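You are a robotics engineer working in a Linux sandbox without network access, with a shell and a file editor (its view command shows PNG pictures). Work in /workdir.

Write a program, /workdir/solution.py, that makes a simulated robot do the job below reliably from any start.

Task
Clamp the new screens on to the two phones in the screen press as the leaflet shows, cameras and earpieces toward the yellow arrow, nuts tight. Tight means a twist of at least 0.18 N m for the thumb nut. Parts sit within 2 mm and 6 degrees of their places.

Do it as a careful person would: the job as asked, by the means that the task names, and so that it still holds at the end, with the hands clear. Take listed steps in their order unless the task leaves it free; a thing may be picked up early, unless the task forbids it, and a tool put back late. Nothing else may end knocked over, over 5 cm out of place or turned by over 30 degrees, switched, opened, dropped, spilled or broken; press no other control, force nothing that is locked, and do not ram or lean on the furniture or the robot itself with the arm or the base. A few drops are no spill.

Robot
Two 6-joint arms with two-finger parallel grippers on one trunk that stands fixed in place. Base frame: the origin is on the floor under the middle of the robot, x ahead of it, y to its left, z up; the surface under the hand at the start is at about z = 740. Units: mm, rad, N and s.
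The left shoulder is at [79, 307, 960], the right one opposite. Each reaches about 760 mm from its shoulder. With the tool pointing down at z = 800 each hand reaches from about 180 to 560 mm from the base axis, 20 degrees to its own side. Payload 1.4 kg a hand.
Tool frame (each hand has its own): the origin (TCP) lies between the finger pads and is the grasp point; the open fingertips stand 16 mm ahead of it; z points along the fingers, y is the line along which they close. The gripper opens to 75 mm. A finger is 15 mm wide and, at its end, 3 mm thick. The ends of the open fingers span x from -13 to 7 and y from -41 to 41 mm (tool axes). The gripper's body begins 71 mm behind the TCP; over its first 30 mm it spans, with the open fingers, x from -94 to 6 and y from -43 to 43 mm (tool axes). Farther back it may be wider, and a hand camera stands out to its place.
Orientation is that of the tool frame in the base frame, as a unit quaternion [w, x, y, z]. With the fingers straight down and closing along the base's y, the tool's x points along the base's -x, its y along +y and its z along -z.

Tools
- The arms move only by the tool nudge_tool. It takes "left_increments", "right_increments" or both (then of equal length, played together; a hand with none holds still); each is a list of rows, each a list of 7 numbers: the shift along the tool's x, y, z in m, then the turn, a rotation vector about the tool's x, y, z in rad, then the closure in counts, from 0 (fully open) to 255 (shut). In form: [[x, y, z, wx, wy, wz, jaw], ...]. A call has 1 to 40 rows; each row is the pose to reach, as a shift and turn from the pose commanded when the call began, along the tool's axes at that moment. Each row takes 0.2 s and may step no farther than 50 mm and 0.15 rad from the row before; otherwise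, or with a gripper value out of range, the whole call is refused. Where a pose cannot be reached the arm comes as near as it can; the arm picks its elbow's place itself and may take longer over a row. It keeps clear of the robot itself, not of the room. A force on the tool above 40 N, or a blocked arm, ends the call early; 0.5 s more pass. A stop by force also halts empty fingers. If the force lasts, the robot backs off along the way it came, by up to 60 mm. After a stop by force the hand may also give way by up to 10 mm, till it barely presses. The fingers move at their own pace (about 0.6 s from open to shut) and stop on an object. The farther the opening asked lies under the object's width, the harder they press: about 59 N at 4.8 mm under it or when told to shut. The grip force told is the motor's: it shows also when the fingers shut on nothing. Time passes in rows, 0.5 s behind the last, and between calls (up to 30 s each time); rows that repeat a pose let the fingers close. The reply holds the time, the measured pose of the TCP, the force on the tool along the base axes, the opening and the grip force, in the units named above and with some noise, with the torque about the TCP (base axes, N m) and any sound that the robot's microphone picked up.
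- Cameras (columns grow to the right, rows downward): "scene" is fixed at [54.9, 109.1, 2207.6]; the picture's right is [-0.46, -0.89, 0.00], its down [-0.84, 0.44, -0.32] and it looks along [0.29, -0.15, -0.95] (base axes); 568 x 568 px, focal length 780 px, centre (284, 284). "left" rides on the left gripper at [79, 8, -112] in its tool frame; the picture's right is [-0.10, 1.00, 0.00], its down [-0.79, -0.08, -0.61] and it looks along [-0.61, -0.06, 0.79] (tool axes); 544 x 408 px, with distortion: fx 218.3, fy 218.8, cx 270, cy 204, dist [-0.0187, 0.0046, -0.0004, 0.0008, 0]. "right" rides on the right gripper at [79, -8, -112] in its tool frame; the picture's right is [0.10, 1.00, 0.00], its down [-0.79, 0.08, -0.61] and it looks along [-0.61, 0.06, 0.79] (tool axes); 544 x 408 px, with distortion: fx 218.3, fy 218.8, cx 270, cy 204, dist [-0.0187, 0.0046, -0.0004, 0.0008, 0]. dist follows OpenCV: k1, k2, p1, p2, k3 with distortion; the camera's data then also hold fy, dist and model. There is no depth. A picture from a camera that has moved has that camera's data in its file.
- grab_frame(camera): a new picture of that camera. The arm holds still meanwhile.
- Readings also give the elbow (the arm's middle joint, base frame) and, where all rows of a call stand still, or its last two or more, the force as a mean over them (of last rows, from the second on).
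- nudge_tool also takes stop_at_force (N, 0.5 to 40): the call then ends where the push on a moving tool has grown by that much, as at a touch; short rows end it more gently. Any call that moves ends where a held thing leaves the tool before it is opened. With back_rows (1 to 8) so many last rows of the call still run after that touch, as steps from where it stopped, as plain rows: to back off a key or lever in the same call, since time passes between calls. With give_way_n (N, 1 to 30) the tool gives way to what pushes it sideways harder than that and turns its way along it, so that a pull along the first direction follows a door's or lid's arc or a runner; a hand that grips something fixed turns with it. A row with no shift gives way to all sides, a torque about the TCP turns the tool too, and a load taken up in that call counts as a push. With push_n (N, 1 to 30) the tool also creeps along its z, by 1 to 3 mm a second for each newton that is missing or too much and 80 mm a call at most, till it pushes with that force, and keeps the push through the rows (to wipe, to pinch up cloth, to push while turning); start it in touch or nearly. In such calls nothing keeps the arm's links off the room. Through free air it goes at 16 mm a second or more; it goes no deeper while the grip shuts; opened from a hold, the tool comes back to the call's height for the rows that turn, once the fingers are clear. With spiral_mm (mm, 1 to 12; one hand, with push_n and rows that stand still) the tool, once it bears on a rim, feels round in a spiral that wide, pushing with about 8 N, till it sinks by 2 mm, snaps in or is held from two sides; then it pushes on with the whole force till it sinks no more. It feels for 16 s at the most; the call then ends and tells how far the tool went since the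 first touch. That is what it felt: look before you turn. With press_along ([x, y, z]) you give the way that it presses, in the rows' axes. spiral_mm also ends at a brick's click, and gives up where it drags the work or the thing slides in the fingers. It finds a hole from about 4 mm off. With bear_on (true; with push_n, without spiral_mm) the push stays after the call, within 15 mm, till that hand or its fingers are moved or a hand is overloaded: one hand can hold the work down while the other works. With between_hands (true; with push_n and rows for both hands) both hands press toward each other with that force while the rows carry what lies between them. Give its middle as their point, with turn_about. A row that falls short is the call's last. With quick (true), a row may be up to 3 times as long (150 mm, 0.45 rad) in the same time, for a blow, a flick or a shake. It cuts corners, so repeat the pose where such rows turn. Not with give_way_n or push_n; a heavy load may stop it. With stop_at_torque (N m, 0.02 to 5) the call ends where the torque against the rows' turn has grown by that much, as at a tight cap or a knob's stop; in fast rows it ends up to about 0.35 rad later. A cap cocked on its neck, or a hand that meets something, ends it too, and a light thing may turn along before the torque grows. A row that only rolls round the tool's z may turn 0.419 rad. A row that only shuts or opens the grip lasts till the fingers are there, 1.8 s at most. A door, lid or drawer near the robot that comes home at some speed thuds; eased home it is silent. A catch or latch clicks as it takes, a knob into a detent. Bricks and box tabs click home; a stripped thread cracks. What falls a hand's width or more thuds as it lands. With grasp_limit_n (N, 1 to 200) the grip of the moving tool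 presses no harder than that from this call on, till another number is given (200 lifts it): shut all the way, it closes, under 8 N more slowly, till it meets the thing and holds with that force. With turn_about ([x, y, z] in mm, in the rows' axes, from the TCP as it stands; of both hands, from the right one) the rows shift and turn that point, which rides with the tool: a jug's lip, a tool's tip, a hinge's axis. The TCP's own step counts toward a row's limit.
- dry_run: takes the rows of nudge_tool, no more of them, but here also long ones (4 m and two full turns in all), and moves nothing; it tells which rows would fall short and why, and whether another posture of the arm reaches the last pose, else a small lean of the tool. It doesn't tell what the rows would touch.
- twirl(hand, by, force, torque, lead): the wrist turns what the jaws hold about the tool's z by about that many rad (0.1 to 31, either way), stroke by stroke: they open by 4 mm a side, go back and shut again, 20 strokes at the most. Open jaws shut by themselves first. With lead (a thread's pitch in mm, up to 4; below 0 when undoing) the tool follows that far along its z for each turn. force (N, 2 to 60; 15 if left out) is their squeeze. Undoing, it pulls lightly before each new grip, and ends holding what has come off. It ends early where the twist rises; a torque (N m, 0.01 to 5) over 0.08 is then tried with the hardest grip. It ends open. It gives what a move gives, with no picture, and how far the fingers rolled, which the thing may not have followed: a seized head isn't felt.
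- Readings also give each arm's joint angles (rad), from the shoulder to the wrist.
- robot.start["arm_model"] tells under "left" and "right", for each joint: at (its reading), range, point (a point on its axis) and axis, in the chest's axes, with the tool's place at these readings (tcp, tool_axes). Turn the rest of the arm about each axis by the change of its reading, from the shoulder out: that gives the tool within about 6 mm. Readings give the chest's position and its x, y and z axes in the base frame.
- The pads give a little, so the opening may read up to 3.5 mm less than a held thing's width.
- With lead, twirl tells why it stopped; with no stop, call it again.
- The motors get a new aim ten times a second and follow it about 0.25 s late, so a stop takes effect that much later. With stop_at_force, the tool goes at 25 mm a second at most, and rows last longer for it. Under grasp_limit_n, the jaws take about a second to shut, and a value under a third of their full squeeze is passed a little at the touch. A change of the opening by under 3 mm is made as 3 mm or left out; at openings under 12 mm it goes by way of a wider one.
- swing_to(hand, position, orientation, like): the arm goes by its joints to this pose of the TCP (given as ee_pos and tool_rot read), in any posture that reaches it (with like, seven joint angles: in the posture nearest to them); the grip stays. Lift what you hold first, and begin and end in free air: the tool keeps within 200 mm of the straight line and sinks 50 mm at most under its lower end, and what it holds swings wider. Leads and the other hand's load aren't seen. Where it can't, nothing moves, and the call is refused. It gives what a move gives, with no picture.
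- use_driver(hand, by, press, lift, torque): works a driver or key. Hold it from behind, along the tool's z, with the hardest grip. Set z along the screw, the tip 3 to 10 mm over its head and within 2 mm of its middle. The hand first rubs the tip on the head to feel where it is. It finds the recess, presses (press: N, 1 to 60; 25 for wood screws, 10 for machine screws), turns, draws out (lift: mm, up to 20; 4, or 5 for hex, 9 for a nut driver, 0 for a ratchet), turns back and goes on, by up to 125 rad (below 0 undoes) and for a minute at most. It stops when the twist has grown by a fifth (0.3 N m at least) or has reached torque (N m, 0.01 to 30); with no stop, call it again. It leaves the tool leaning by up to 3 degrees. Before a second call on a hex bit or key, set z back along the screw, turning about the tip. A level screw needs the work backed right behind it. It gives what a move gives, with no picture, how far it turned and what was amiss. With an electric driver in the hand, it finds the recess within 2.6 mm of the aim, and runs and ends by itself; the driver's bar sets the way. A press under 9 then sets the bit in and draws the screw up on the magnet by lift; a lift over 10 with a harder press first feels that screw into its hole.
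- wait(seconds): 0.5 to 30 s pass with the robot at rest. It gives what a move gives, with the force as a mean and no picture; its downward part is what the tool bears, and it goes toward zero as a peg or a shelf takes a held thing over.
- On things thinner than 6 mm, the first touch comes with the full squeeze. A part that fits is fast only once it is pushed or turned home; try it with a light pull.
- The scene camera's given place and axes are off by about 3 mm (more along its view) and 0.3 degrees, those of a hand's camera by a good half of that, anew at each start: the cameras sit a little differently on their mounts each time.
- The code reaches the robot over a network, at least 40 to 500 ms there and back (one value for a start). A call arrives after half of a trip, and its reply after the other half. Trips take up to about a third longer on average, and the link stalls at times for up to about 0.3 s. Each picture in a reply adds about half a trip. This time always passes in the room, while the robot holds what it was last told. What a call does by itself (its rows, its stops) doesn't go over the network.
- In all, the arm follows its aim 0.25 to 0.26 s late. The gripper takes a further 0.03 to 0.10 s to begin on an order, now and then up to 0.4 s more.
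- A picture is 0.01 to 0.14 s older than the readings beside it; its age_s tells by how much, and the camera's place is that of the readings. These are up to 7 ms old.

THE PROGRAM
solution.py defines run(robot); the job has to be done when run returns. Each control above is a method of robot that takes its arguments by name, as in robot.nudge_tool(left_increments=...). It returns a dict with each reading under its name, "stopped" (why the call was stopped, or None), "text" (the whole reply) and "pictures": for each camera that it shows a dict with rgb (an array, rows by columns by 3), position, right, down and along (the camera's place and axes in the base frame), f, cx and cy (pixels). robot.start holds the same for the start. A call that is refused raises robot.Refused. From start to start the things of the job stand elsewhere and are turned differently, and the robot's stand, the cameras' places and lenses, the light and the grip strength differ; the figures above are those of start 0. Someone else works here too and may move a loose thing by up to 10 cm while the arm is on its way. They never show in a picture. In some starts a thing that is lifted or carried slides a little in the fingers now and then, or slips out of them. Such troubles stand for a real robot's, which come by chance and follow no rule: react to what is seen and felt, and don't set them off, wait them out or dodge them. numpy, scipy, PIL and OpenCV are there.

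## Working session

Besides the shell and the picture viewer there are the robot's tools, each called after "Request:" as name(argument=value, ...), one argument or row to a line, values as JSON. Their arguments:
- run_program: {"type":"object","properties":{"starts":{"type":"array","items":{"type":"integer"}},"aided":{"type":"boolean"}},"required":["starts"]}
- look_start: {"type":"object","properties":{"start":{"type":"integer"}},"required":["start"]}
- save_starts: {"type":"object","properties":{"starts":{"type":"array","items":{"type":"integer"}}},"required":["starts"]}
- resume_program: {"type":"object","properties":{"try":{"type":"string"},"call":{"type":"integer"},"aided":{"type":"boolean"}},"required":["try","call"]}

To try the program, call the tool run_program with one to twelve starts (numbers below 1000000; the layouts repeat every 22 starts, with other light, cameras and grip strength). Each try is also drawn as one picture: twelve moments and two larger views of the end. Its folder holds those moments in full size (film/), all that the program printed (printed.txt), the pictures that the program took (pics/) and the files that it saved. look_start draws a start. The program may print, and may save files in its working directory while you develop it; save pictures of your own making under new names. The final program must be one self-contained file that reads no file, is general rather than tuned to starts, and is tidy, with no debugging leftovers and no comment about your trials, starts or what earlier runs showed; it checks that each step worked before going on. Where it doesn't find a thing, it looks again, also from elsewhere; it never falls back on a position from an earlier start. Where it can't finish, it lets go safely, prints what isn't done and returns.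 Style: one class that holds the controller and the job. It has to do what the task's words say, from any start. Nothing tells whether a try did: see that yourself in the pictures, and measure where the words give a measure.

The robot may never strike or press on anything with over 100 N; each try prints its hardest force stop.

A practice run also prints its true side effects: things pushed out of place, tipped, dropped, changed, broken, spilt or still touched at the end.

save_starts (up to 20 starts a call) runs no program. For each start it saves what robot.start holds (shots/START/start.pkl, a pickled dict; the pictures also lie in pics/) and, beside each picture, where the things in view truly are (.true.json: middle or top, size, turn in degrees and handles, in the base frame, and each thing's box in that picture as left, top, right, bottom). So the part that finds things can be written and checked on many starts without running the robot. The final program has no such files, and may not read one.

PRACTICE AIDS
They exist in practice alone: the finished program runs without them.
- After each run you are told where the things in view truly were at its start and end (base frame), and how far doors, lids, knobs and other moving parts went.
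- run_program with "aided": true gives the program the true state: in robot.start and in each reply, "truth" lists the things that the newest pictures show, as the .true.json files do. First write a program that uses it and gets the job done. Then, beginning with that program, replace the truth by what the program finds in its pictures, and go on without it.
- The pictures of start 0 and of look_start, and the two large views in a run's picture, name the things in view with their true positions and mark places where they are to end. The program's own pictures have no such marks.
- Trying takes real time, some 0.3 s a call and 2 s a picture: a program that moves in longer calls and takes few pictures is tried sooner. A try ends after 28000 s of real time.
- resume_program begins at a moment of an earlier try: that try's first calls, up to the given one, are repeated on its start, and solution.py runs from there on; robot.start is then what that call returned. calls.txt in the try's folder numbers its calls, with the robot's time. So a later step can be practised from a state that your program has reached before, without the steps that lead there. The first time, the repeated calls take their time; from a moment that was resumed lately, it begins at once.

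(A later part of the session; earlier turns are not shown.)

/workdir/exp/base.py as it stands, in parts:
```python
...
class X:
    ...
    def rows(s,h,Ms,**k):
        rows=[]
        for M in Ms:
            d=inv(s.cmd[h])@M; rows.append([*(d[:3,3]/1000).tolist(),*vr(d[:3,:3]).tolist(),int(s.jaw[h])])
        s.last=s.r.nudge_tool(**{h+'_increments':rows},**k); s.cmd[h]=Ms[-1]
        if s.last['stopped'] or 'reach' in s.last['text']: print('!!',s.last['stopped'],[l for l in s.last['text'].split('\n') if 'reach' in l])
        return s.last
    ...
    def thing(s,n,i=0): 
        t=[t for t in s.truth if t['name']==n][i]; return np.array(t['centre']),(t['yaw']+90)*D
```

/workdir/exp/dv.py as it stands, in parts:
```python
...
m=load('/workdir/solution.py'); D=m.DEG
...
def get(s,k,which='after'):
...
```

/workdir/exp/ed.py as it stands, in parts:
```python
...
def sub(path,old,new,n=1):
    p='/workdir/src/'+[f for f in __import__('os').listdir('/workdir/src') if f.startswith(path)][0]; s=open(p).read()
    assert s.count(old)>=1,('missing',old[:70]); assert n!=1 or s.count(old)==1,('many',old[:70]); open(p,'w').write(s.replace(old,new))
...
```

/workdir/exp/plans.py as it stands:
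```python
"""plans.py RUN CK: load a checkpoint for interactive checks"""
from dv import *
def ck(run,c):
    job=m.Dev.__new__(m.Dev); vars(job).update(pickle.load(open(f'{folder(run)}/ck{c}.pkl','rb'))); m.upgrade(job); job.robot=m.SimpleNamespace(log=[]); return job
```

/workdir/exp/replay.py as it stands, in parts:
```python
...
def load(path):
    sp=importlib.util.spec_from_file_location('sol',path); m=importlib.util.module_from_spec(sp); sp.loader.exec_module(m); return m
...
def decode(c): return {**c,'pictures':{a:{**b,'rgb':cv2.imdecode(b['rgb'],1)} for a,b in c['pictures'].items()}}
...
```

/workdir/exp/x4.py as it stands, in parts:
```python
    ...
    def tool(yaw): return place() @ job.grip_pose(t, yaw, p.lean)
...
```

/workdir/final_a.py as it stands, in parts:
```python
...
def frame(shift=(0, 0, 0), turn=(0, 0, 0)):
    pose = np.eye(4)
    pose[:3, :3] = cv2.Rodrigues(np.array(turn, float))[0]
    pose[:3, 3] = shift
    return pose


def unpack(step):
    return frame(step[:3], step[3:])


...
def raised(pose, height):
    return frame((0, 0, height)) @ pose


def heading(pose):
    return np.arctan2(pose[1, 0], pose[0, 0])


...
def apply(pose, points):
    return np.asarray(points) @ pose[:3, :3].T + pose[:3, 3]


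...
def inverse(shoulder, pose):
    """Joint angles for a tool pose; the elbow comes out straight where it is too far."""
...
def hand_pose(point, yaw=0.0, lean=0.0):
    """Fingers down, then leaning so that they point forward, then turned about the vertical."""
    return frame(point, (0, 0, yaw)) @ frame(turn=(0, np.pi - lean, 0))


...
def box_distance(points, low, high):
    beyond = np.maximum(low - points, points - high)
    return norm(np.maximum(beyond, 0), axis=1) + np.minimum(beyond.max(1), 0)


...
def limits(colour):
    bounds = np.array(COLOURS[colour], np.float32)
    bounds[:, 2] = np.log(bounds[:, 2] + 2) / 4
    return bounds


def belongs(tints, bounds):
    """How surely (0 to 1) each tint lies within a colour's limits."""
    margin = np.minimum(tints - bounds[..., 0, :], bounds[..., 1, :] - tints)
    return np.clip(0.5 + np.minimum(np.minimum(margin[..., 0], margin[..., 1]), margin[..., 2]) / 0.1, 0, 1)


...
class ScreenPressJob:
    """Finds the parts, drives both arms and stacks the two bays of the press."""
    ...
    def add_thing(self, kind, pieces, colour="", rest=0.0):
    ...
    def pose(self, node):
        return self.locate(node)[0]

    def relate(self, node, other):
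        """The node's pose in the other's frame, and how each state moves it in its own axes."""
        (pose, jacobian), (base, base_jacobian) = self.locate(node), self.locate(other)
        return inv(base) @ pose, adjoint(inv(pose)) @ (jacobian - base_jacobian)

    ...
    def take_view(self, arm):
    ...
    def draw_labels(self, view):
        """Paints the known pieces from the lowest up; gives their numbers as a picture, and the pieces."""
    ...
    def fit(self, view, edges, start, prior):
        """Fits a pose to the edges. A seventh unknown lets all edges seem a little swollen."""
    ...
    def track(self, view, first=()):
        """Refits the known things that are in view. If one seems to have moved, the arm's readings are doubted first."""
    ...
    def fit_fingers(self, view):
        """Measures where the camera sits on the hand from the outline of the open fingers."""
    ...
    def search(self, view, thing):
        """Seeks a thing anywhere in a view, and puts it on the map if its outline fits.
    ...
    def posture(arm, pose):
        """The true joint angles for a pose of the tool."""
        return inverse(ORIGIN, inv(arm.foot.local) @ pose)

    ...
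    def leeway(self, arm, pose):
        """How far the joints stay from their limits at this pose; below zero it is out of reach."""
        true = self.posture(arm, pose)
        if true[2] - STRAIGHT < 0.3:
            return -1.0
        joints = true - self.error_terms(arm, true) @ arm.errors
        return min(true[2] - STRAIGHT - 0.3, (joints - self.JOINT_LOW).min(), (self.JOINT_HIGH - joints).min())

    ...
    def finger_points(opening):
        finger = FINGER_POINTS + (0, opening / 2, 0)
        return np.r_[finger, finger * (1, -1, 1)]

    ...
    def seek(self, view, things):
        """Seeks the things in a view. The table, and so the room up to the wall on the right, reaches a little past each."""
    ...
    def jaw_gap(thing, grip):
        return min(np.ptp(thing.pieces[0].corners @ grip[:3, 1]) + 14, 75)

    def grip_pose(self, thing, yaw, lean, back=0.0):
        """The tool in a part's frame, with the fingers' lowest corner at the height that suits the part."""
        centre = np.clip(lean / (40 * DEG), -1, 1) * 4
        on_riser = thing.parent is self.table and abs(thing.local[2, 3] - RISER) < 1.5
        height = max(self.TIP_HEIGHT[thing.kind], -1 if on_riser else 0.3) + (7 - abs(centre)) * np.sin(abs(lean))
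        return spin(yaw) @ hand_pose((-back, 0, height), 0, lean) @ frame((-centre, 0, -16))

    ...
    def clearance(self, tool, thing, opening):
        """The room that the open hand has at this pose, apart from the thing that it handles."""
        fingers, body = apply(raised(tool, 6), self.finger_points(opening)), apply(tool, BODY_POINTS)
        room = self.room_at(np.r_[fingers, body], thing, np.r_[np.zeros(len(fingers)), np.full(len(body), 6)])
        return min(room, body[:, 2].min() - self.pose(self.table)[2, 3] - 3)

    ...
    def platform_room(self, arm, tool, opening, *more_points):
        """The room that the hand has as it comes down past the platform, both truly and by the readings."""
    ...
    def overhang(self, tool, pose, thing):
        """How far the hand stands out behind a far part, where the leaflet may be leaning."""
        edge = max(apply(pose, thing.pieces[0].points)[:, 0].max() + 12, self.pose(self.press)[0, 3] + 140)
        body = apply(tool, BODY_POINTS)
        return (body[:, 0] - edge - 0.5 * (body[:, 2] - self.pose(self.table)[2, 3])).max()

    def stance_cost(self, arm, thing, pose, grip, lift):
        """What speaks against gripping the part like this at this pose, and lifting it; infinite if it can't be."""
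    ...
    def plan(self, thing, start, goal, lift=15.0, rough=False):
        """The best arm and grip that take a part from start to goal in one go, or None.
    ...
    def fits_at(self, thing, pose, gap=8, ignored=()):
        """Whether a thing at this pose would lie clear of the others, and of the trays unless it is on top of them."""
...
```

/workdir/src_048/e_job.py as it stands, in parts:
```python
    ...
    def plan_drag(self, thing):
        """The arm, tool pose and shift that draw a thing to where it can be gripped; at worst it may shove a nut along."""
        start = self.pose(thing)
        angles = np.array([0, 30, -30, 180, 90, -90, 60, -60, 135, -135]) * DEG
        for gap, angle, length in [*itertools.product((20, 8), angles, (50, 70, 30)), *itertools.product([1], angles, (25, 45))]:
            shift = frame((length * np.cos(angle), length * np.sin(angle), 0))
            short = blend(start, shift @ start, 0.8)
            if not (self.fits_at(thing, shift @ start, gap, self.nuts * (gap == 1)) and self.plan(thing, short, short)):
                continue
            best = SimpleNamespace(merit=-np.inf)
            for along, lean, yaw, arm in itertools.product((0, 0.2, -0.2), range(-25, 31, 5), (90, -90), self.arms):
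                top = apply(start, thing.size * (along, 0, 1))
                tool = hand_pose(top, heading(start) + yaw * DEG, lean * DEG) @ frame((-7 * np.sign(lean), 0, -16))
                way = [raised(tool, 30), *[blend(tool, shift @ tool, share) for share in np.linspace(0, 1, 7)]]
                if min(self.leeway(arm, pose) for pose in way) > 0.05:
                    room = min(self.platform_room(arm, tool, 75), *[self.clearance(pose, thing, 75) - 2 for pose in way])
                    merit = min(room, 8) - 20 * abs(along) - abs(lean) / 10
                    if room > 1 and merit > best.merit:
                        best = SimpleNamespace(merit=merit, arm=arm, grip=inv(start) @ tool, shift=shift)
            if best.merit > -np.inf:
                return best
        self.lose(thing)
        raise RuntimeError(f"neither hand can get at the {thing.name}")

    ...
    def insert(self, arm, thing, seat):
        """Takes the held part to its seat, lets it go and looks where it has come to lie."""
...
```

```bash
cd /workdir/exp && cat > body.py <<'EOF'
"""collect commanded poses of all rows, with 'would meet the robot's body' flags"""
from dv import *
import re
from scipy.spatial.transform import Rotation as R
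out=[]
for d in sorted(glob.glob('/workdir/runs/0[2-9]*')):
    try: st,L=pickle.load(open(d+'/log.pkl','rb'))
    except Exception: continue
    cmd={'left':None,'right':None}
    for i,(n,k,c) in enumerate(L):
        if isinstance(c,str): continue
        if n=='swing_to':
            w,x,y,z=k['orientation']; cmd[k['hand']]=m.frame(k['position'],R.from_quat([x,y,z,w]).as_rotvec())
        elif n=='nudge_tool':
            h='left' if 'left_increments' in k else 'right'; rows=k[h+'_increments']
            bad={int(a):(w,float(b)) for a,w,b in re.findall(r"row (\d+): ([^;]*); short by ([\d.]+)",c['text'])}
            if cmd[h] is not None:
                P=[cmd[h]@m.unpack(np.array(r[:6])*(1000,1000,1000,1,1,1)) for r in rows]
                for j,(p,r) in enumerate(zip(P,rows),1):
                    if bad and j>min(bad): break
                    if c['stopped']: break
                    if p[0,3]<290 or j in bad: out.append((os.path.basename(d),i+1,j,h,p,r[6],bad.get(j),st['chest position'] if 'chest position' in st else None))
                cmd[h]=P[-1]
            elif bad: print('unanchored',os.path.basename(d),i+1,bad)
            if c['stopped'] or 'out of reach' in c['text']: cmd={'left':None,'right':None}
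pickle.dump(out,open('/tmp/body.pkl','wb')); print(len(out))
EOF
timeout 570 python3 body.py | tail -20
cat > body2.py <<'EOF'
from dv import *
out=pickle.load(open('/tmp/body.pkl','rb'))
def dist(p,jaw):
    f=m.ScreenPressJob.finger_points(75*(1-jaw/255))
    return [m.box_distance(m.apply(p,q),*m.PLATFORM).min() for q in (f,m.BODY_POINTS)]
for r,i,j,h,p,jaw,bad,ch in out:
    if bad:
        q=m.inverse(np.array([60,300*(1 if h=='left' else -1),960.]),p)
        print(r,i,j,h[0],p[:3,3].round(),'x',p[:3,0].round(2),'z',p[:3,2].round(2),jaw,bad[0][:28],bad[1],np.round(dist(p,jaw),1))
EOF
python3 - <<'EOF'
import numpy as np
exec(open('/workdir/exp/body2.py').read().replace("out=pickle","np.set_printoptions(precision=2);out=pickle"))
EOF
```

```text
unanchored 032_start46 517 {1: ("the arm can't take that pose from this posture", 0.0)}
unanchored 032_start46 538 {1: ("the arm can't take that pose from this posture", 0.0)}
unanchored 032_start46 684 {1: ("the arm can't take that pose from this posture", 0.0)}
unanchored 032_start46 706 {1: ("the arm can't take that pose from this posture", 0.0)}
unanchored 032_start46 719 {1: ("the arm can't take that pose from this posture", 0.0)}
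unanchored 032_start46 734 {1: ("the arm can't take that pose from this posture", 0.0)}
unanchored 034_start15 560 {4: ('joint 6 at its end (1 is at the shoulder)', 6.0)}
unanchored 035_start35 684 {1: ("the arm can't take that pose from this posture", 0.0)}
unanchored 035_start39 701 {1: ("the arm can't take that pose from this posture", 0.0)}
unanchored 035_start39 891 {1: ("the arm can't take that pose from this posture", 0.0)}
unanchored 038_start11 72 {25: ("the arm would meet the robot's body", 4.0)}
unanchored 039_start10 28 {2: ("the arm can't take that pose from this posture", 23.0)}
unanchored 039_start8 244 {15: ("the arm can't take that pose from this posture", 6.0)}
unanchored 045_start19 317 {6: ("the arm can't take that pose from this posture", 3.0)}
unanchored 046_start6 211 {22: ("the arm would meet the robot's body", 12.0)}
unanchored 048_start105 893 {1: ("the arm can't take that pose from this posture", 0.0)}
unanchored 048_start88 866 {1: ("the arm can't take that pose from this posture", 0.0)}
unanchored 048_start90 484 {1: ("the arm can't take that pose from this posture", 0.0)}
unanchored 048_start90 640 {1: ("the arm can't take that pose from this posture", 0.0)}
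28973
027_start34 310 23 r [ 209. -108.  826.] x [-0.17 -0.9   0.4 ] z [-0.16 -0.38 -0.91] 0 the arm would meet the robot 4.0 [-3.1 23.9]
027_start34 317 8 r [ 211. -110.  813.] x [-0.2  -0.89  0.41] z [-0.17 -0.38 -0.91] 0 the arm would meet the robot 12.0 [-4.9 21.6]
027_start34 321 9 r [ 211. -110.  813.] x [-0.18 -0.9   0.4 ] z [-0.17 -0.38 -0.91] 0 the arm would meet the robot 12.0 [-4.4 21.6]
027_start34 325 9 r [ 211. -110.  813.] x [-0.2  -0.89  0.41] z [-0.17 -0.38 -0.91] 0 the arm would meet the robot 12.0 [-4.9 21.6]
027_start34 329 9 r [ 211. -110.  813.] x [-0.18 -0.9   0.4 ] z [-0.17 -0.38 -0.91] 0 the arm would meet the robot 12.0 [-4.4 21.6]
027_start34 333 9 r [ 210. -109.  813.] x [-0.2  -0.89  0.4 ] z [-0.17 -0.37 -0.91] 0 the arm would meet the robot 12.0 [-5.2 21.4]
027_start38 242 11 l [228.  26. 768.] x [ 0.05  1.   -0.04] z [-0.02 -0.04 -1.  ] 105 the arm would meet the robot 4.0 [13.9 11.5]
032_start56 233 5 l [ 196. -117.  751.] x [-1.    0.04  0.  ] z [ 0.    0.07 -1.  ] 0 the arm would meet the robot 4.0 [17.9 -7.4]
032_start56 242 11 l [ 221. -116.  754.] x [-1.    0.05  0.01] z [-0.01  0.07 -1.  ] 0 the arm would meet the robot 5.0 [43.9 -4. ]
032_start56 251 15 l [ 246. -116.  753.] x [-1.    0.04  0.01] z [-0.    0.06 -1.  ] 0 the arm would meet the robot 5.0 [68.3 -4.2]
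034_start6 609 23 r [ 224. -125.  802.] x [-0.1  -0.99  0.06] z [ 0.02 -0.07 -1.  ] 105 the arm would meet the robot 13.0 [ 9.2 19.7]
035_start78 227 4 l [ 196. -119.  751.] x [-1.    0.04  0.01] z [-0.    0.06 -1.  ] 0 the arm would meet the robot 3.0 [19.4 -6.7]
035_start78 236 5 l [ 198. -118.  748.] x [-1.    0.05  0.  ] z [-0.    0.06 -1.  ] 0 the arm would meet the robot 6.0 [19.9 -9.6]
035_start78 245 4 l [ 197. -116.  749.] x [-1.    0.04  0.01] z [-0.01  0.07 -1.  ] 0 the arm would meet the robot 4.0 [19.8 -8.5]
035_start78 262 26 r [ 223. -126.  802.] x [-0.07 -0.99 -0.14] z [-0.05  0.14 -0.99] 105 the arm would meet the robot 4.0 [12.3 23.4]
037_start6 382 22 r [ 225. -121.  801.] x [-0.2  -0.97  0.15] z [ 0.01 -0.15 -0.99] 105 the arm would meet the robot 8.0 [11.  19.8]
045_start12 278 4 l [ 198. -120.  749.] x [-1.    0.04  0.  ] z [-0.    0.06 -1.  ] 0 the arm would meet the robot 4.0 [20.9 -8.6]
045_start12 287 4 l [ 196. -117.  748.] x [-1.    0.05  0.02] z [-0.02  0.06 -1.  ] 0 the arm would meet the robot 5.0 [18.6 -8.1]
045_start12 304 26 r [ 221. -128.  802.] x [-0.1  -0.99 -0.14] z [-0.05  0.15 -0.99] 105 the arm would meet the robot 3.0 [10.5 23.2]
045_start2 271 24 r [ 225. -102.  802.] x [-0.1  -0.99 -0.11] z [-0.01  0.11 -0.99] 105 the arm would meet the robot 6.0 [11.5 21.8]
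048_start100 235 5 l [196. -80. 743.] x [-1.    0.04  0.09] z [-0.08  0.07 -0.99] 0 the arm would meet the robot 4.0 [21.2 -9. ]
048_start90 220 23 r [ 224. -102.  803.] x [-0.15 -0.98 -0.12] z [-0.    0.12 -0.99] 105 the arm would meet the robot 7.0 [10.4 22.4]
```

```bash
cd /workdir/exp && cat > w1.py <<'EOF'
from plans import *
j=ck('048_start102',0); t=j.black_screen; P=j.pose(t); print(P[:3,3], m.heading(P)/D, t.local[2,3], j.pose(j.table)[2,3], j.berth)
a=j.arms[1]; print(a.errors/D, a.foot.local[:3,3])
for lean in (30,35,40,43,46,50):
  for back in (0,10,20,30):
    for yaw in (0,np.pi):
        g=j.grip_pose(t,yaw,lean*D,back); tool=P@g
        if tool[0,2]<0: continue
        gap=j.jaw_gap(t,g)
        print(lean,back,'leeway %.2f %.2f'%(j.leeway(a,tool),j.leeway(a,m.raised(tool,15))),'bend %.2f'%(j.posture(a,tool)[2]-m.STRAIGHT),'over %.0f'%j.overhang(tool,P,t),'clear %.1f'%j.clearance(tool,t,gap),'cost %.0f'%j.stance_cost(a,t,P,g,15))
print([s[:3,3].round() for s in j.spots])
EOF
python3 w1.py; cd ..; grep -h "PICK black screen" runs/0[23]*_start{14,36,58,80,21,43,65,87,109,8,30,52,74}/dev.txt runs/048_start{109,96,91}/dev.txt 2>/dev/null | awk '$0 ~ /at \[ ?(5[89]|6)/' 
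```

```text
[ 750.  -336.3  758.4] -6.406470938152606 11.833385459642646 746.9046444506454 5.0
[-0.4  0.   0.1 -2.8 -0.1 -2.6  0.   0.4  0.2  0.5 -0.1 -0. ] [ 49.4 302.  960.8]
30 0 leeway -1.00 -1.00 bend 0.00 over -94 clear 10.0 cost inf
30 10 leeway -1.00 -1.00 bend 0.00 over -104 clear 10.0 cost inf
30 20 leeway -1.00 -1.00 bend 0.00 over -114 clear 10.0 cost inf
30 30 leeway -1.00 -1.00 bend 0.00 over -124 clear 10.0 cost inf
35 0 leeway -1.00 -1.00 bend 0.00 over -106 clear 10.0 cost inf
35 10 leeway -1.00 -1.00 bend 0.00 over -116 clear 10.0 cost inf
35 20 leeway -1.00 -1.00 bend 0.00 over -126 clear 10.0 cost inf
35 30 leeway -1.00 -1.00 bend 0.00 over -136 clear 10.0 cost inf
40 0 leeway -1.00 -1.00 bend 0.00 over -118 clear 10.0 cost inf
40 10 leeway -1.00 -1.00 bend 0.00 over -128 clear 10.0 cost inf
40 20 leeway -1.00 -1.00 bend 0.00 over -138 clear 10.0 cost inf
40 30 leeway -1.00 -1.00 bend 0.00 over -148 clear 10.0 cost inf
43 0 leeway -1.00 -1.00 bend 0.00 over -125 clear 10.0 cost inf
43 10 leeway -1.00 -1.00 bend 0.00 over -135 clear 10.0 cost inf
43 20 leeway -1.00 -1.00 bend 0.00 over -145 clear 10.0 cost inf
43 30 leeway -1.00 -1.00 bend 0.00 over -155 clear 10.0 cost inf
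46 0 leeway -1.00 -1.00 bend 0.00 over -132 clear 10.0 cost inf
46 10 leeway -1.00 -1.00 bend 0.00 over -142 clear 10.0 cost inf
46 20 leeway -1.00 -1.00 bend 0.00 over -152 clear 10.0 cost inf
46 30 leeway -1.00 -1.00 bend 0.00 over -162 clear 10.0 cost inf
50 0 leeway -1.00 -1.00 bend 0.00 over -142 clear 10.0 cost inf
50 10 leeway -1.00 -1.00 bend 0.00 over -152 clear 10.0 cost inf
50 20 leeway -1.00 -1.00 bend 0.00 over -162 clear 10.0 cost inf
50 30 leeway -1.00 -1.00 bend 0.00 over -172 clear 10.0 cost inf
[array([ 526., -293.,    0.]), array([574.,  41.,   0.]), array([ 308., -405.,   11.]), array([487., 187.,  11.]), array([ 461., -415.,   11.])]
[163] PICK black screen left lean 40 cost 36 [-7.2  0.  16.5] at [633.4 169.1 747.6]
[176] PICK black screen left lean 35 cost 40 [-6.3  0.  16.8] at [618.4 144.7 747.1]
[168] PICK black screen left lean 35 cost 31 [-6.3  0.  16.8] at [633.3 162.1 745.5]
[164] PICK black screen left lean 35 cost 35 [-6.3  0.  16.8] at [633.3 170.8 746.6]
[436] PICK black screen left lean 40 cost 36 [-7.2  0.  16.5] at [628.9 170.8 757.7]
[239] PICK black screen left lean 35 cost 31 [-6.3  0.  16.8] at [612.  191.9 747.2]
[139] PICK black screen left lean 35 cost 31 [-6.3  0.  16.8] at [612.  189.  749.4]
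[143] PICK black screen left lean 35 cost 31 [-6.3  0.  16.8] at [602.1 188.9 746.7]
[131] PICK black screen left lean 35 cost 32 [-6.3  0.  16.8] at [605.6 185.8 749.2]
[222] PICK black screen left lean 40 cost 36 [-7.2  0.  16.5] at [617.1 121.5 754. ]
[249] PICK black screen left lean 40 cost 40 [-7.2  0.  17.1] at [600.1  95.2 751.2]
[175] PICK black screen left lean 40 cost 36 [-7.2  0.  16.5] at [609.6 108.  748.9]
[143] PICK black screen left lean 40 cost 36 [-7.2  0.  16.5] at [612.  121.3 742.1]
[400] PICK black screen left lean 30 cost 43 [-5.4  0.  17.1] at [605.8 123.1 743. ]
[482] PICK black screen left lean 40 cost 44 [-7.2  0.  16.5] at [596.8 120.6 743.1]
[231] PICK black screen left lean 40 cost 36 [-7.2  0.  16.5] at [610.5 122.4 742.3]
[199] PICK black screen left lean 35 cost 36 [-6.3  0.  16.8] at [614.2 127.3 740.5]
[124] PICK black screen left lean 35 cost 32 [-6.3  0.  16.8] at [601.6 186.1 754.5]
[150] PICK black screen left lean 40 cost 36 [-7.2  0.  16.5] at [609.6 121.8 745.2]
[149] PICK black screen left lean 40 cost 42 [-7.2  0.  16.5] at [613.2  78.1 752.1]
```

```bash
cd /workdir && sed -n 1,41p runs/048_start102/dev.txt | grep -v drive | cut -c1-170; sed -n 232,245p runs/048_start102/dev.txt | cut -c1-170; cp runs/048_start102/solution.py /tmp/s102.py; python3 exp/ov.py 048_start102:6,155
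```

```text
[7]       see  
[7]   cand press [ 490. -120.    0.] [0. 0. 1.] 0.84 0.98 4
[7]   cand red phone [ 316. -405.   11.] [0. 0. 1.] 0.60 0.91 0
[7]   cand blue mould [562.  45.   0.] [0. 0. 1.] 0.85 0.91 1
[7]   cand red mould [ 529. -285.    0.] [0. 0. 1.] 1.00 0.92 0
[7]   cand red mould [ 499. -285.    0.] [0. 0. 1.] 1.00 0.88 15
[7]   cand red mould [ 565. -285.    0.] [0. 0. 1.] 1.00 0.86 23
[7]   cand pad [352.  78.   0.] [0. 0. 1.] 0.95 0.93 1
[7]   cand pad [ 301. -300.    0.] [0. 0. 1.] 0.54 1.00 0
[7]   cand pad [352.  78.   0.] [0. 0. 1.] 0.95 0.93 1
[7]   cand white screen [ 472. -408.   11.] [0. 0. 1.] 1.00 1.00 0
[7]   cand white screen [ 742. -306.   11.] [0. 0. 1.] 1.00 0.54 2
[7]   cand white screen [ 472. -408.   11.] [0. 0. 1.] 1.00 0.86 0
[7]   cand white screen [ 742. -306.   11.] [0. 0. 1.] 1.00 0.79 1
[7]   cand bar [ 340. -108.    0.] [0. 0. 1.] 1.00 1.00 0
[7]   cand bar [ 295. -126.    0.] [0. 0. 1.] 0.85 0.85 1
[7]   cand bar [ 340. -132.    0.] [0. 0. 1.] 1.00 1.00 11
[7]   cand bar [340. -84.   0.] [0. 0. 1.] 1.00 1.00 13
[7]   cand bar [ 295. -126.    0.] [0. 0. 1.] 0.85 0.85 1
[7]   cand nut [ 625. -180.    0.] [0. 0. 1.] 1.00 0.96 0
[9]       see pre:0.91/2 bar:1.00/0 pad:1.00/0 bar:1.00/0 redpho:0.94/0 
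[9]   cand black screen [ 190. -318.   11.] [0. 0. 1.] 0.63 0.65 3
[11]       see pre:0.98/1 redmou:0.98/0 whiscr:1.00/0 blumou:0.97/0 nut:0.99/0 
[11]   cand black screen [ 748. -327.   11.] [0. 0. 1.] 0.88 0.70 7
[11]   cand nut [ 586. -444.    0.] [0. 0. 1.] 1.00 1.00 0
[11]   cand nut [ 646. -120.    0.] [0. 0. 1.] 1.00 0.96 1
[11]   cand nut [673. -60.   0.] [0. 0. 1.] 1.00 0.99 0
[11]   cand nut [ 646. -120.    0.] [0. 0. 1.] 1.00 0.95 1
[11]   cand nut [673. -60.   0.] [0. 0. 1.] 1.00 0.99 0
[11]   cand nut [ 646. -120.    0.] [0. 0. 1.] 1.00 0.96 1
[14]       see pre:0.98/3 pad:1.00/0 blumou:0.85/0 bar:1.00/0 bar:1.00/0 
[14]   cand blue phone [487. 189.  11.] [0. 0. 1.] 0.99 0.97 1
[14] PICK red mould right lean 5 cost 1 [-0.9  0.  18. ] at [ 526.7 -293.5  746.4]
[152] SEATED white screen [-0.   0.1 -0.1 -0.1  0.1  0.1] F [array([-0.3,  0.1, -2.8]), array([3.6, 0.7, 0.9])]
[152] TROUBLE neither hand can get at the black screen
[153]       drive r 3 want [  0 -17 -34  51   0   0] miss [  0   1  20 -14   0   0] sag [ 0 -2  4 -5  2 -2]
[154]       drive r 11 want [-164 -232 -235  152   -4 -360] miss [ 0  4 -1  2 -2 -3] sag [ 0 -2  4 -5  2 -2]
[155]       see pre:0.89/0 redmou:0.90/0 whiscr:1.00/0 blumou:0.74/0 blupho:0.85/0 
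[155]   cand black screen [ 750.  -336.3   11.8] [ 0. -0.  1.] 0.85 0.76 2
[155] TROUBLE neither hand can get at the black screen
[156]       drive r 2 want [0 0 0 0 0 0] miss [ 0  1  4 -5  1 -1] sag [ 0 -2  4 -5  2 -2]
[157]       drive r 6 want [  1 -12  11  -7  -3   3] miss [ 0  7 -5  2 -1 -2] sag [ 0 -2  4 -5  2 -2]
[158]       see pre:0.88/0 redmou:0.89/0 whiscr:0.98/0 blumou:0.81/0 blupho:0.97/0 
[158]   cand black screen [ 745.1 -337.4   12.3] [0.1 0.  1. ] 0.88 0.79 0
[158] TROUBLE neither hand can get at the black screen
[159]       drive r 2 want [0 0 0 0 0 0] miss [ 1  0  8 -7  1 -1] sag [ 0 -2  4 -5  2 -2]
[160]       drive r 6 want [ 0 -5 -6  5  1  2] miss [ -1  -1  13 -12   1  -1] sag [ 0 -2  4 -5  2 -2]
```

```bash
cd /workdir && cat exp/ov.py; python3 exp/replay.py 048_start102 11 --raw
```

```text
"""ov.py RUN:call[,call] ... [--zoom]: overlays from several runs, using each run's own program, starting from the nearest checkpoint"""
import sys,re; sys.path.insert(0,'/workdir/exp')
from replay import *
def replay(run,want,hook,path=None):
    m=load(path or folder(run)+"/solution.py"); m.checkpoint=lambda j:None; rb=Play(run,max(want))
    cks=[int(re.findall(r'ck(\d+)',f)[0]) for f in glob.glob(folder(run)+'/ck*.pkl')]
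    class J(m.Dev):
        def track(s,view,*a,**k):
            super().track(view,*a,**k)
            if len(rb.log) in want: hook(m,s,view,len(rb.log))
    job=m.restore(J,rb) if m.STATE else J(rb)
    import io,contextlib
    try:
        with contextlib.redirect_stdout(io.StringIO()): m.script(job)
    except End: pass
    return job
if __name__=='__main__':
    ims=[]; zoom='--zoom' in sys.argv
    for a in sys.argv[1:]:
        if a[0]=='-': continue
        run,c=a.split(':'); replay(run,list(map(int,c.split(','))),lambda m,s,v,k: ims.append(overlay(m,s,v,4 if zoom else 2)))
    ims=[im[300:860,720:1440] if zoom else im[:570,130:950] for im in ims]
    if len(ims)>1: ims+=[ims[0]*0]*(len(ims)%2); ims=[np.hstack(ims[i:i+2]) for i in range(0,len(ims),2)]
    cv2.imwrite('/workdir/v/a.png',np.vstack(ims)[...,::-1])
```

View /workdir/v/a.png

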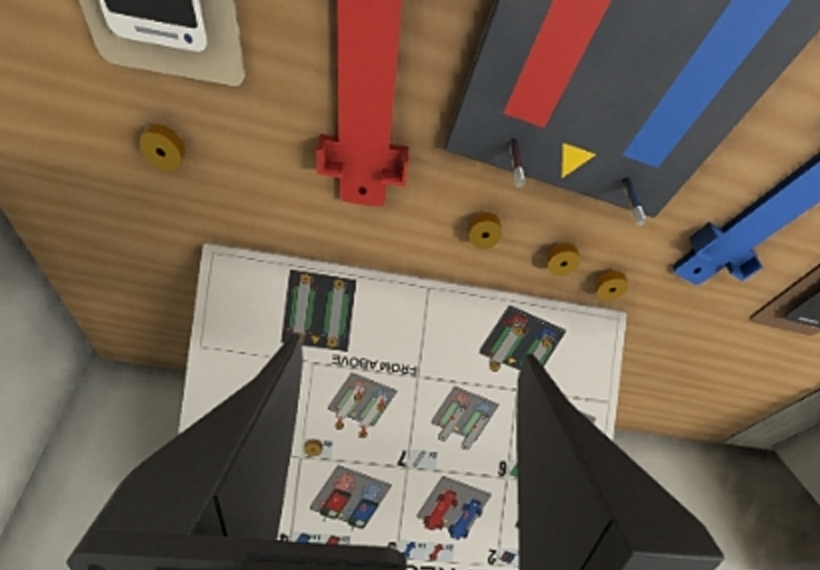

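```bash
cd /workdir && ls runs/048_start102/pics | head -5; cat runs/048_start102/printed.txt | head -5; cat exp/srch.py; ls shots/14 shots/14/pics; head -c 900 shots/14/pics/*scene.true.json 2>/dev/null || head -c 900 shots/14/*scene*.json
```

```text
000_left.json
000_left.png
000_right.json
000_right.png
000_scene.json
Trying again: neither hand can get at the black screen.
Trying again: neither hand can get at the black screen.
Trying again: neither hand can get at the black screen.
Trying again: neither hand can get at the black screen.
Trying again: neither hand can get at the black screen.
"""srch.py RUN call...: rerun the search at these calls with the current code"""
from dv import *
import io,contextlib,time
run=sys.argv[1]; want=list(map(int,sys.argv[2:])); o=load(folder(run)+'/solution.py'); o.checkpoint=lambda j:None; rb=Play(run,max(want)); S=[]
class J(o.Dev):
    def search(s,view,t):
        if len(rb.log) in want: S.append((len(rb.log),pickle.dumps({k:v for k,v in vars(s).items() if k not in('robot','view')}),view.arm.name,t.number,rb.all[len(rb.log)-1][2]))
        super().search(view,t)
try:
    with contextlib.redirect_stdout(io.StringIO()): o.script(o.restore(J,rb) if o.STATE else J(rb))
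except End: pass
ims=[]
for k,st,an,n,pic in S:
    job=m.Dev.__new__(m.Dev); vars(job).update(pickle.loads(st)); m.upgrade(job); job.robot=m.SimpleNamespace(log=[],grab_frame=lambda **k:decode(pic)); job.note_joints=lambda *a:None
    view=job.take_view([a for a in job.arms if a.name==an][0]); t=job.nodes[n]; C=[]; job.debug=lambda w,t,p,f: f and C.append((round(f.quality,2),round(f.clarity,2),round(f.share,2),round(f.strain),int(np.arccos((p@m.unpack(f.step))[2,2])/D)))
    t0=time.time(); job.search(view,t); b={}
    for c in sorted(C): b[round(c[4]/45)]="%.2f,%.2f,%.1f,%d,%d"%c
    print(k,t.name,t.found and (m.apply(t.local,t.middle).round().tolist(),t.local[:3,2].round(1).tolist()),len(C),f'{time.time()-t0:.0f}s',*sorted(b.values())[::-1])
    if t.found:
        im=overlay(m,job,view,3); x,y=(m.project(view.picture,job.relate(t,view.arm.camera)[0][:3,3])*3).astype(int); r=110 if t.kind=='nut' else 300
        ims.append(cv2.resize(np.pad(im,((r,r),(r,r),(0,0)))[y:y+2*r,x:x+2*r],(440,440) if r<200 else (600,600),interpolation=0))
        if t.tumbled:
            t0=time.time()
            try: p,pl=job.plan_tipping(t); print('    ',p.arm.name,round(p.lean/D),round(p.cost),pl[:3,3],pl[:3,2],(pl@p.grip)[:3,2],f'{time.time()-t0:.0f}s')
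            except RuntimeError as e: print('    ',e)
if ims: sheet([cv2.resize(i,(500,500),interpolation=0) for i in ims[:6]])
shots/14:
pics
start.pkl

shots/14/pics:
000_left.json
000_left.png
000_left.true.json
000_right.json
000_right.png
000_right.true.json
000_scene.json
000_scene.png
000_scene.true.json
{"time_s": 0.0, "things": [{"name": "screen press", "centre": [484.0, -128.0, 770.0], "size": [180.0, 200.0, 63.0], "yaw": -101.0, "tilt": 0, "foot_top_z": [738.0, 801.0], "box": [271, 227, 394, 336]}, {"name": "blue phone mould", "centre": [574.0, 43.0, 749.0], "size": [65.0, 184.0, 21.0], "yaw": -111.0, "tilt": 0, "foot_top_z": [738.0, 759.0], "box": [256, 183, 333, 237]}, {"name": "screenless blue phone", "centre": [486.0, 191.0, 753.0], "size": [56.0, 118.0, 6.0], "yaw": -98.0, "tilt": 0, "foot_top_z": [749.0, 756.0], "box": [192, 176, 245, 225]}, {"name": "black phone screen", "centre": [637.0, 169.0, 751.0], "size": [56.0, 118.0, 3.0], "yaw": -98.0, "tilt": 0, "foot_top_z": [749.0, 752.0], "box": [242, 136, 294, 182]}, {"name": "pressure pad", "centre": [365.0, 85.0, 742.0], "size": [56.0, 118.0, 7.0], "yaw": -72.0, "tilt": 0, "foot_top_z": [738.0, 745.0], "box": [201, 242, 242, 29
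```

```bash
cd /workdir/exp && cat > fp.py <<'EOF'
"""first detections in the survey views of logged runs, labelled by the truth"""
from dv import *
import json,re,copy
NAMES={'screen press':'press','blue phone mould':'blue mould','red phone mould':'red mould','screenless blue phone':'blue phone','screenless red phone':'red phone','black phone screen':'black screen','white phone screen':'white screen','pressure pad':'pad','pressure bar':'bar','thumb nut':'nut'}
def truth(s):
    T={}
    for f in glob.glob(f'/workdir/shots/{s%22}/pics/*.true.json'):
        for t in json.load(open(f))['things']:
            if t['name'] in NAMES: T[(NAMES[t['name']],*t['centre'][:2])]=t['yaw']+90
    return T
def views(d):
    st,L=pickle.load(open(d+'/log.pkl','rb'))
    if st['clock']>1: return None,[]
    out=[]; rep=st
    for i,(n,k,c) in enumerate(L):
        if isinstance(c,str): continue
        if n=='grab_frame':
            if rep[k['camera']+'_ee_pos'][2]<900: break
            out.append((i+1,k['camera'],rep,c))
        else: rep=c
    return st,out
def purity(job,view,t):
    labels,order=job.draw_labels(view); tot=n=0
    for k,(o,p,_) in enumerate(order,1):
        if o is t and p.colour:
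            mask=(labels==k)&(view.free>0); tot+=m.belongs(view.tints[mask],m.limits(p.colour)).sum(); n+=mask.sum()
    return tot/max(n,1)
if __name__=='__main__':
  part=int(sys.argv[1]); rows=[]
  for d in sorted(glob.glob('/workdir/runs/0[2-9]*'))[::-1][part::2]:
    try: st,V=views(d)
    except Exception as e: continue
    if not V: continue
    s=int(d.split('start')[-1]); T=truth(s); cur=[None]
    pickle.dump((st,V),open(f'/tmp/sv/{os.path.basename(d)}.pkl','wb'))
    job=m.ScreenPressJob(m.SimpleNamespace(start=st,grab_frame=lambda **k:decode(cur[0])))
    for i,h,rep,c in V:
        job.reply=rep; cur[0]=c; arm=[a for a in job.arms if a.name==h][0]
        view=job.take_view(arm); job.fit_fingers(view); job.track(view)
        def credit(view,t,fit):
            cr=m.ScreenPressJob.credit(job,view,t,fit); P=job.pose(t)
            dist=min([np.hypot(P[0,3]-x,P[1,3]-y) for (n,x,y) in T if n==t.name]+[999])
            if fit.quality>.55 and fit.share>.5: rows.append((os.path.basename(d),i,t.name,dist,P[0,3],P[1,3],cr,fit.quality,fit.share,fit.strain,fit.clarity,purity(job,view,t),m.norm(job.relate(t,arm.camera)[0][:3,3])))
            return cr if dist<35 and not probing else 0
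        job.credit=credit; probing=False
        job.seek(view,job.things)
        probing=True
        for name in set(NAMES.values()):
            same=[t for t in job.things if t.name==name]
            if all(t.found for t in same) and view.fits:
                t=same[0]; cov=job.cov.copy(); g=job.add_thing(t.kind,t.pieces,name.split()[0] if ' ' in name else '',t.rest); job.search(view,g); job.things.pop(); job.nodes.pop(); job.cov=cov
    pickle.dump(rows,open(f'/tmp/fp{part}.pkl','wb'))
EOF
mkdir -p /tmp/sv; export OMP_NUM_THREADS=1 OPENBLAS_NUM_THREADS=1; (python3 fp.py 0 & python3 fp.py 1; wait) 2>&1 | tail; ls /tmp/sv | wc -l
```

```text
Still running in the background as job /tmp/bash_jobs.1000/4faa8a55a685 (pid 16731).
```

```bash
cd /workdir/exp && cat > w2.py <<'EOF'
from plans import *
import time
j=ck('048_start100',0); t=[b for b in j.bars if not b.done][0]; P=j.pose(t); print(P[:3,3], m.heading(P)/D, j.berth)
for berth in (5,7):
  j.berth=berth
  for L in (30,40,45,50,56,60,70):
    for ang in (0,30,-30):
        Q=m.frame((L*np.cos(ang*D),L*np.sin(ang*D),0))@P; p=j.plan(t,Q,Q)
        print(berth,L,ang,[j.fits_at(t,Q,g) for g in (20,8,1)],p and (p.arm.name,round(p.lean/D),round(p.cost)),end=' | ')
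    print()
for a in j.arms:
  print(a.name,a.errors/D)
  for lean in range(-35,6,5):
    for yaw in (90,-90):
        top=m.apply(P,t.size*(0,0,1)); tool=m.hand_pose(top,m.heading(P)+yaw*D,lean*D)@m.frame((-7*np.sign(lean),0,-16))
        if tool[0,0]<0: print(lean,'lee %.2f'%min(j.leeway(a,tool),j.leeway(a,m.raised(tool,30))),'plat %.0f %.0f'%(j.platform_room(a,tool,75),j.platform_room(a,m.raised(tool,-25),75)),'clear %.0f %.0f'%(j.clearance(tool,t,75),j.clearance(m.frame((50,0,0))@tool,t,75)))
EOF
python3 w2.py
```

```text
[ 189.3 -132.2  734.8] 84.26747360056994 7.0
5 30 0 [True, True, True] ('right', -10, 37) | 5 30 30 [True, True, True] ('right', -25, 71) | 5 30 -30 [True, True, True] ('right', -25, 71) | 
5 40 0 [True, True, True] ('right', 5, 1) | 5 40 30 [True, True, True] ('right', 0, 7) | 5 40 -30 [True, True, True] ('right', 0, 7) | 
5 45 0 [True, True, True] ('right', 5, 1) | 5 45 30 [True, True, True] ('right', 5, 1) | 5 45 -30 [True, True, True] ('right', 5, 1) | 
5 50 0 [True, True, True] ('right', 5, 1) | 5 50 30 [True, True, True] ('right', 5, 1) | 5 50 -30 [True, True, True] ('right', 5, 1) | 
5 56 0 [True, True, True] ('right', 5, 1) | 5 56 30 [True, True, True] ('right', 5, 1) | 5 56 -30 [True, True, True] ('right', 5, 1) | 
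5 60 0 [False, True, True] ('right', 5, 1) | 5 60 30 [True, True, True] ('right', 5, 1) | 5 60 -30 [True, True, True] ('right', 5, 1) | 
5 70 0 [False, True, True] ('right', 5, 1) | 5 70 30 [True, True, True] ('right', 5, 1) | 5 70 -30 [False, True, True] ('right', 5, 1) | 
7 30 0 [True, True, True] ('right', -25, 51) | 7 30 30 [True, True, True] None | 7 30 -30 [True, True, True] None | 
7 40 0 [True, True, True] ('right', 5, 1) | 7 40 30 [True, True, True] ('right', 0, 19) | 7 40 -30 [True, True, True] ('right', 0, 19) | 
7 45 0 [True, True, True] ('right', 5, 1) | 7 45 30 [True, True, True] ('right', 5, 1) | 7 45 -30 [True, True, True] ('right', 5, 1) | 
7 50 0 [True, True, True] ('right', 5, 1) | 7 50 30 [True, True, True] ('right', 5, 1) | 7 50 -30 [True, True, True] ('right', 5, 1) | 
7 56 0 [True, True, True] ('right', 5, 1) | 7 56 30 [True, True, True] ('right', 5, 1) | 7 56 -30 [True, True, True] ('right', 5, 1) | 
7 60 0 [False, True, True] ('right', 5, 1) | 7 60 30 [True, True, True] ('right', 5, 1) | 7 60 -30 [True, True, True] ('right', 5, 1) | 
7 70 0 [False, True, True] ('right', 5, 1) | 7 70 30 [True, True, True] ('right', 5, 1) | 7 70 -30 [False, True, True] ('right', 5, 1) | 
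right [ 1.4  0.5 -0.1  0.5 -2.9  1.8  0.   0.2 -0.   2.4  1.4 -0. ]
-35 lee 0.52 plat -2 -2 clear -8 -7
-30 lee 0.59 plat -3 -3 clear -10 -2
-25 lee 0.67 plat -4 -4 clear -1 -2
-20 lee 0.73 plat -4 -4 clear 2 1
-15 lee 0.66 plat -5 -8 clear 9 7
-10 lee 0.59 plat -5 -14 clear 20 14
-5 lee 0.53 plat -6 -20 clear 20 20
0 lee 0.49 plat -3 -28 clear 20 20
5 lee 0.45 plat -10 -35 clear 20 20
left [ 0.4  0.4 -0.6 -1.5 -0.2  3.7  0.   0.4  0.   1.7  0.3 -0. ]
-35 lee -1.00 plat -2 -2 clear -8 -7
-30 lee -1.00 plat -2 -2 clear -10 -2
-25 lee -0.06 plat -2 -2 clear -1 -2
-20 lee 0.09 plat -3 -3 clear 2 1
-15 lee 0.20 plat -3 -8 clear 9 7
-10 lee 0.29 plat -3 -14 clear 20 14
-5 lee 0.34 plat -4 -20 clear 20 20
0 lee 0.33 plat -3 -28 clear 20 20
5 lee 0.31 plat -10 -35 clear 20 20
```

```bash
cd /workdir && cat exp/ed.py && python3 - <<'EOF'
import sys; sys.path.insert(0,'exp')
from ed import *
sub('e','''            for along, lean, yaw, arm in itertools.product((0, 0.2, -0.2), range(-25, 31, 5), (90, -90), self.arms):
                top = apply(start, thing.size * (along, 0, 1))
''','''            spots = itertools.product((0, 0.2, -0.2), (0, 0.28, -0.28))
            for (along, across), lean, yaw, arm in itertools.product(spots, range(-25, 31, 5), (90, -90), self.arms):
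                top = apply(start, thing.size * (along, across, 1))
''')
EOF
grep -n "def plan_drag" -A 32 src/e_job.py
```

```text
import re
def sub(path,old,new,n=1):
    p='/workdir/src/'+[f for f in __import__('os').listdir('/workdir/src') if f.startswith(path)][0]; s=open(p).read()
    assert s.count(old)>=1,('missing',old[:70]); assert n!=1 or s.count(old)==1,('many',old[:70]); open(p,'w').write(s.replace(old,new))
def method(path,name,new):
    p='/workdir/src/'+[f for f in __import__('os').listdir('/workdir/src') if f.startswith(path)][0]; s=open(p).read()
    m=re.search(r'^    def '+name+r'\(.*?(?=^    def |^    @|^    # |\Z)',s,re.S|re.M); assert m,name
    open(p,'w').write(s[:m.start()]+(new.strip('\n')+'\n\n' if new else '')+s[m.end():])
237:    def plan_drag(self, thing):
238-        """The arm, tool pose and shift that draw a thing to where it can be gripped; at worst it may shove a nut along."""
239-        start = self.pose(thing)
240-        angles = np.array([0, 30, -30, 180, 90, -90, 60, -60, 135, -135]) * DEG
241-        for gap, angle, length in [*itertools.product((20, 8), angles, (50, 70, 30)), *itertools.product([1], angles, (25, 45))]:
242-            shift = frame((length * np.cos(angle), length * np.sin(angle), 0))
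243-            short = blend(start, shift @ start, 0.8)
244-            if not (self.fits_at(thing, shift @ start, gap, self.nuts * (gap == 1)) and self.plan(thing, short, short)):
245-                continue
246-            best = SimpleNamespace(merit=-np.inf)
247-            spots = itertools.product((0, 0.2, -0.2), (0, 0.28, -0.28))
248-            for (along, across), lean, yaw, arm in itertools.product(spots, range(-25, 31, 5), (90, -90), self.arms):
249-                top = apply(start, thing.size * (along, across, 1))
250-                tool = hand_pose(top, heading(start) + yaw * DEG, lean * DEG) @ frame((-7 * np.sign(lean), 0, -16))
251-                way = [raised(tool, 30), *[blend(tool, shift @ tool, share) for share in np.linspace(0, 1, 7)]]
252-                if min(self.leeway(arm, pose) for pose in way) > 0.05:
253-                    room = min(self.platform_room(arm, tool, 75), *[self.clearance(pose, thing, 75) - 2 for pose in way])
254-                    merit = min(room, 8) - 20 * abs(along) - abs(lean) / 10
255-                    if room > 1 and merit > best.merit:
256-                        best = SimpleNamespace(merit=merit, arm=arm, grip=inv(start) @ tool, shift=shift)
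257-            if best.merit > -np.inf:
258-                return best
259-        self.lose(thing)
260-        raise RuntimeError(f"neither hand can get at the {thing.name}")
261-
262-    # Handling a part.
263-
264-    def lose(self, thing):
265-        thing.found, thing.known, thing.last = False, False, self.relate(thing, self.table)[0]
266-
267-    def sight(self, arm, thing):
268-        """Looks at a thing that is about to be gripped, and takes it off the map if it has gone. A nut may just be hidden."""
269-        view = self.look(arm, *[self.press] * (thing.parent is self.press), thing)
```

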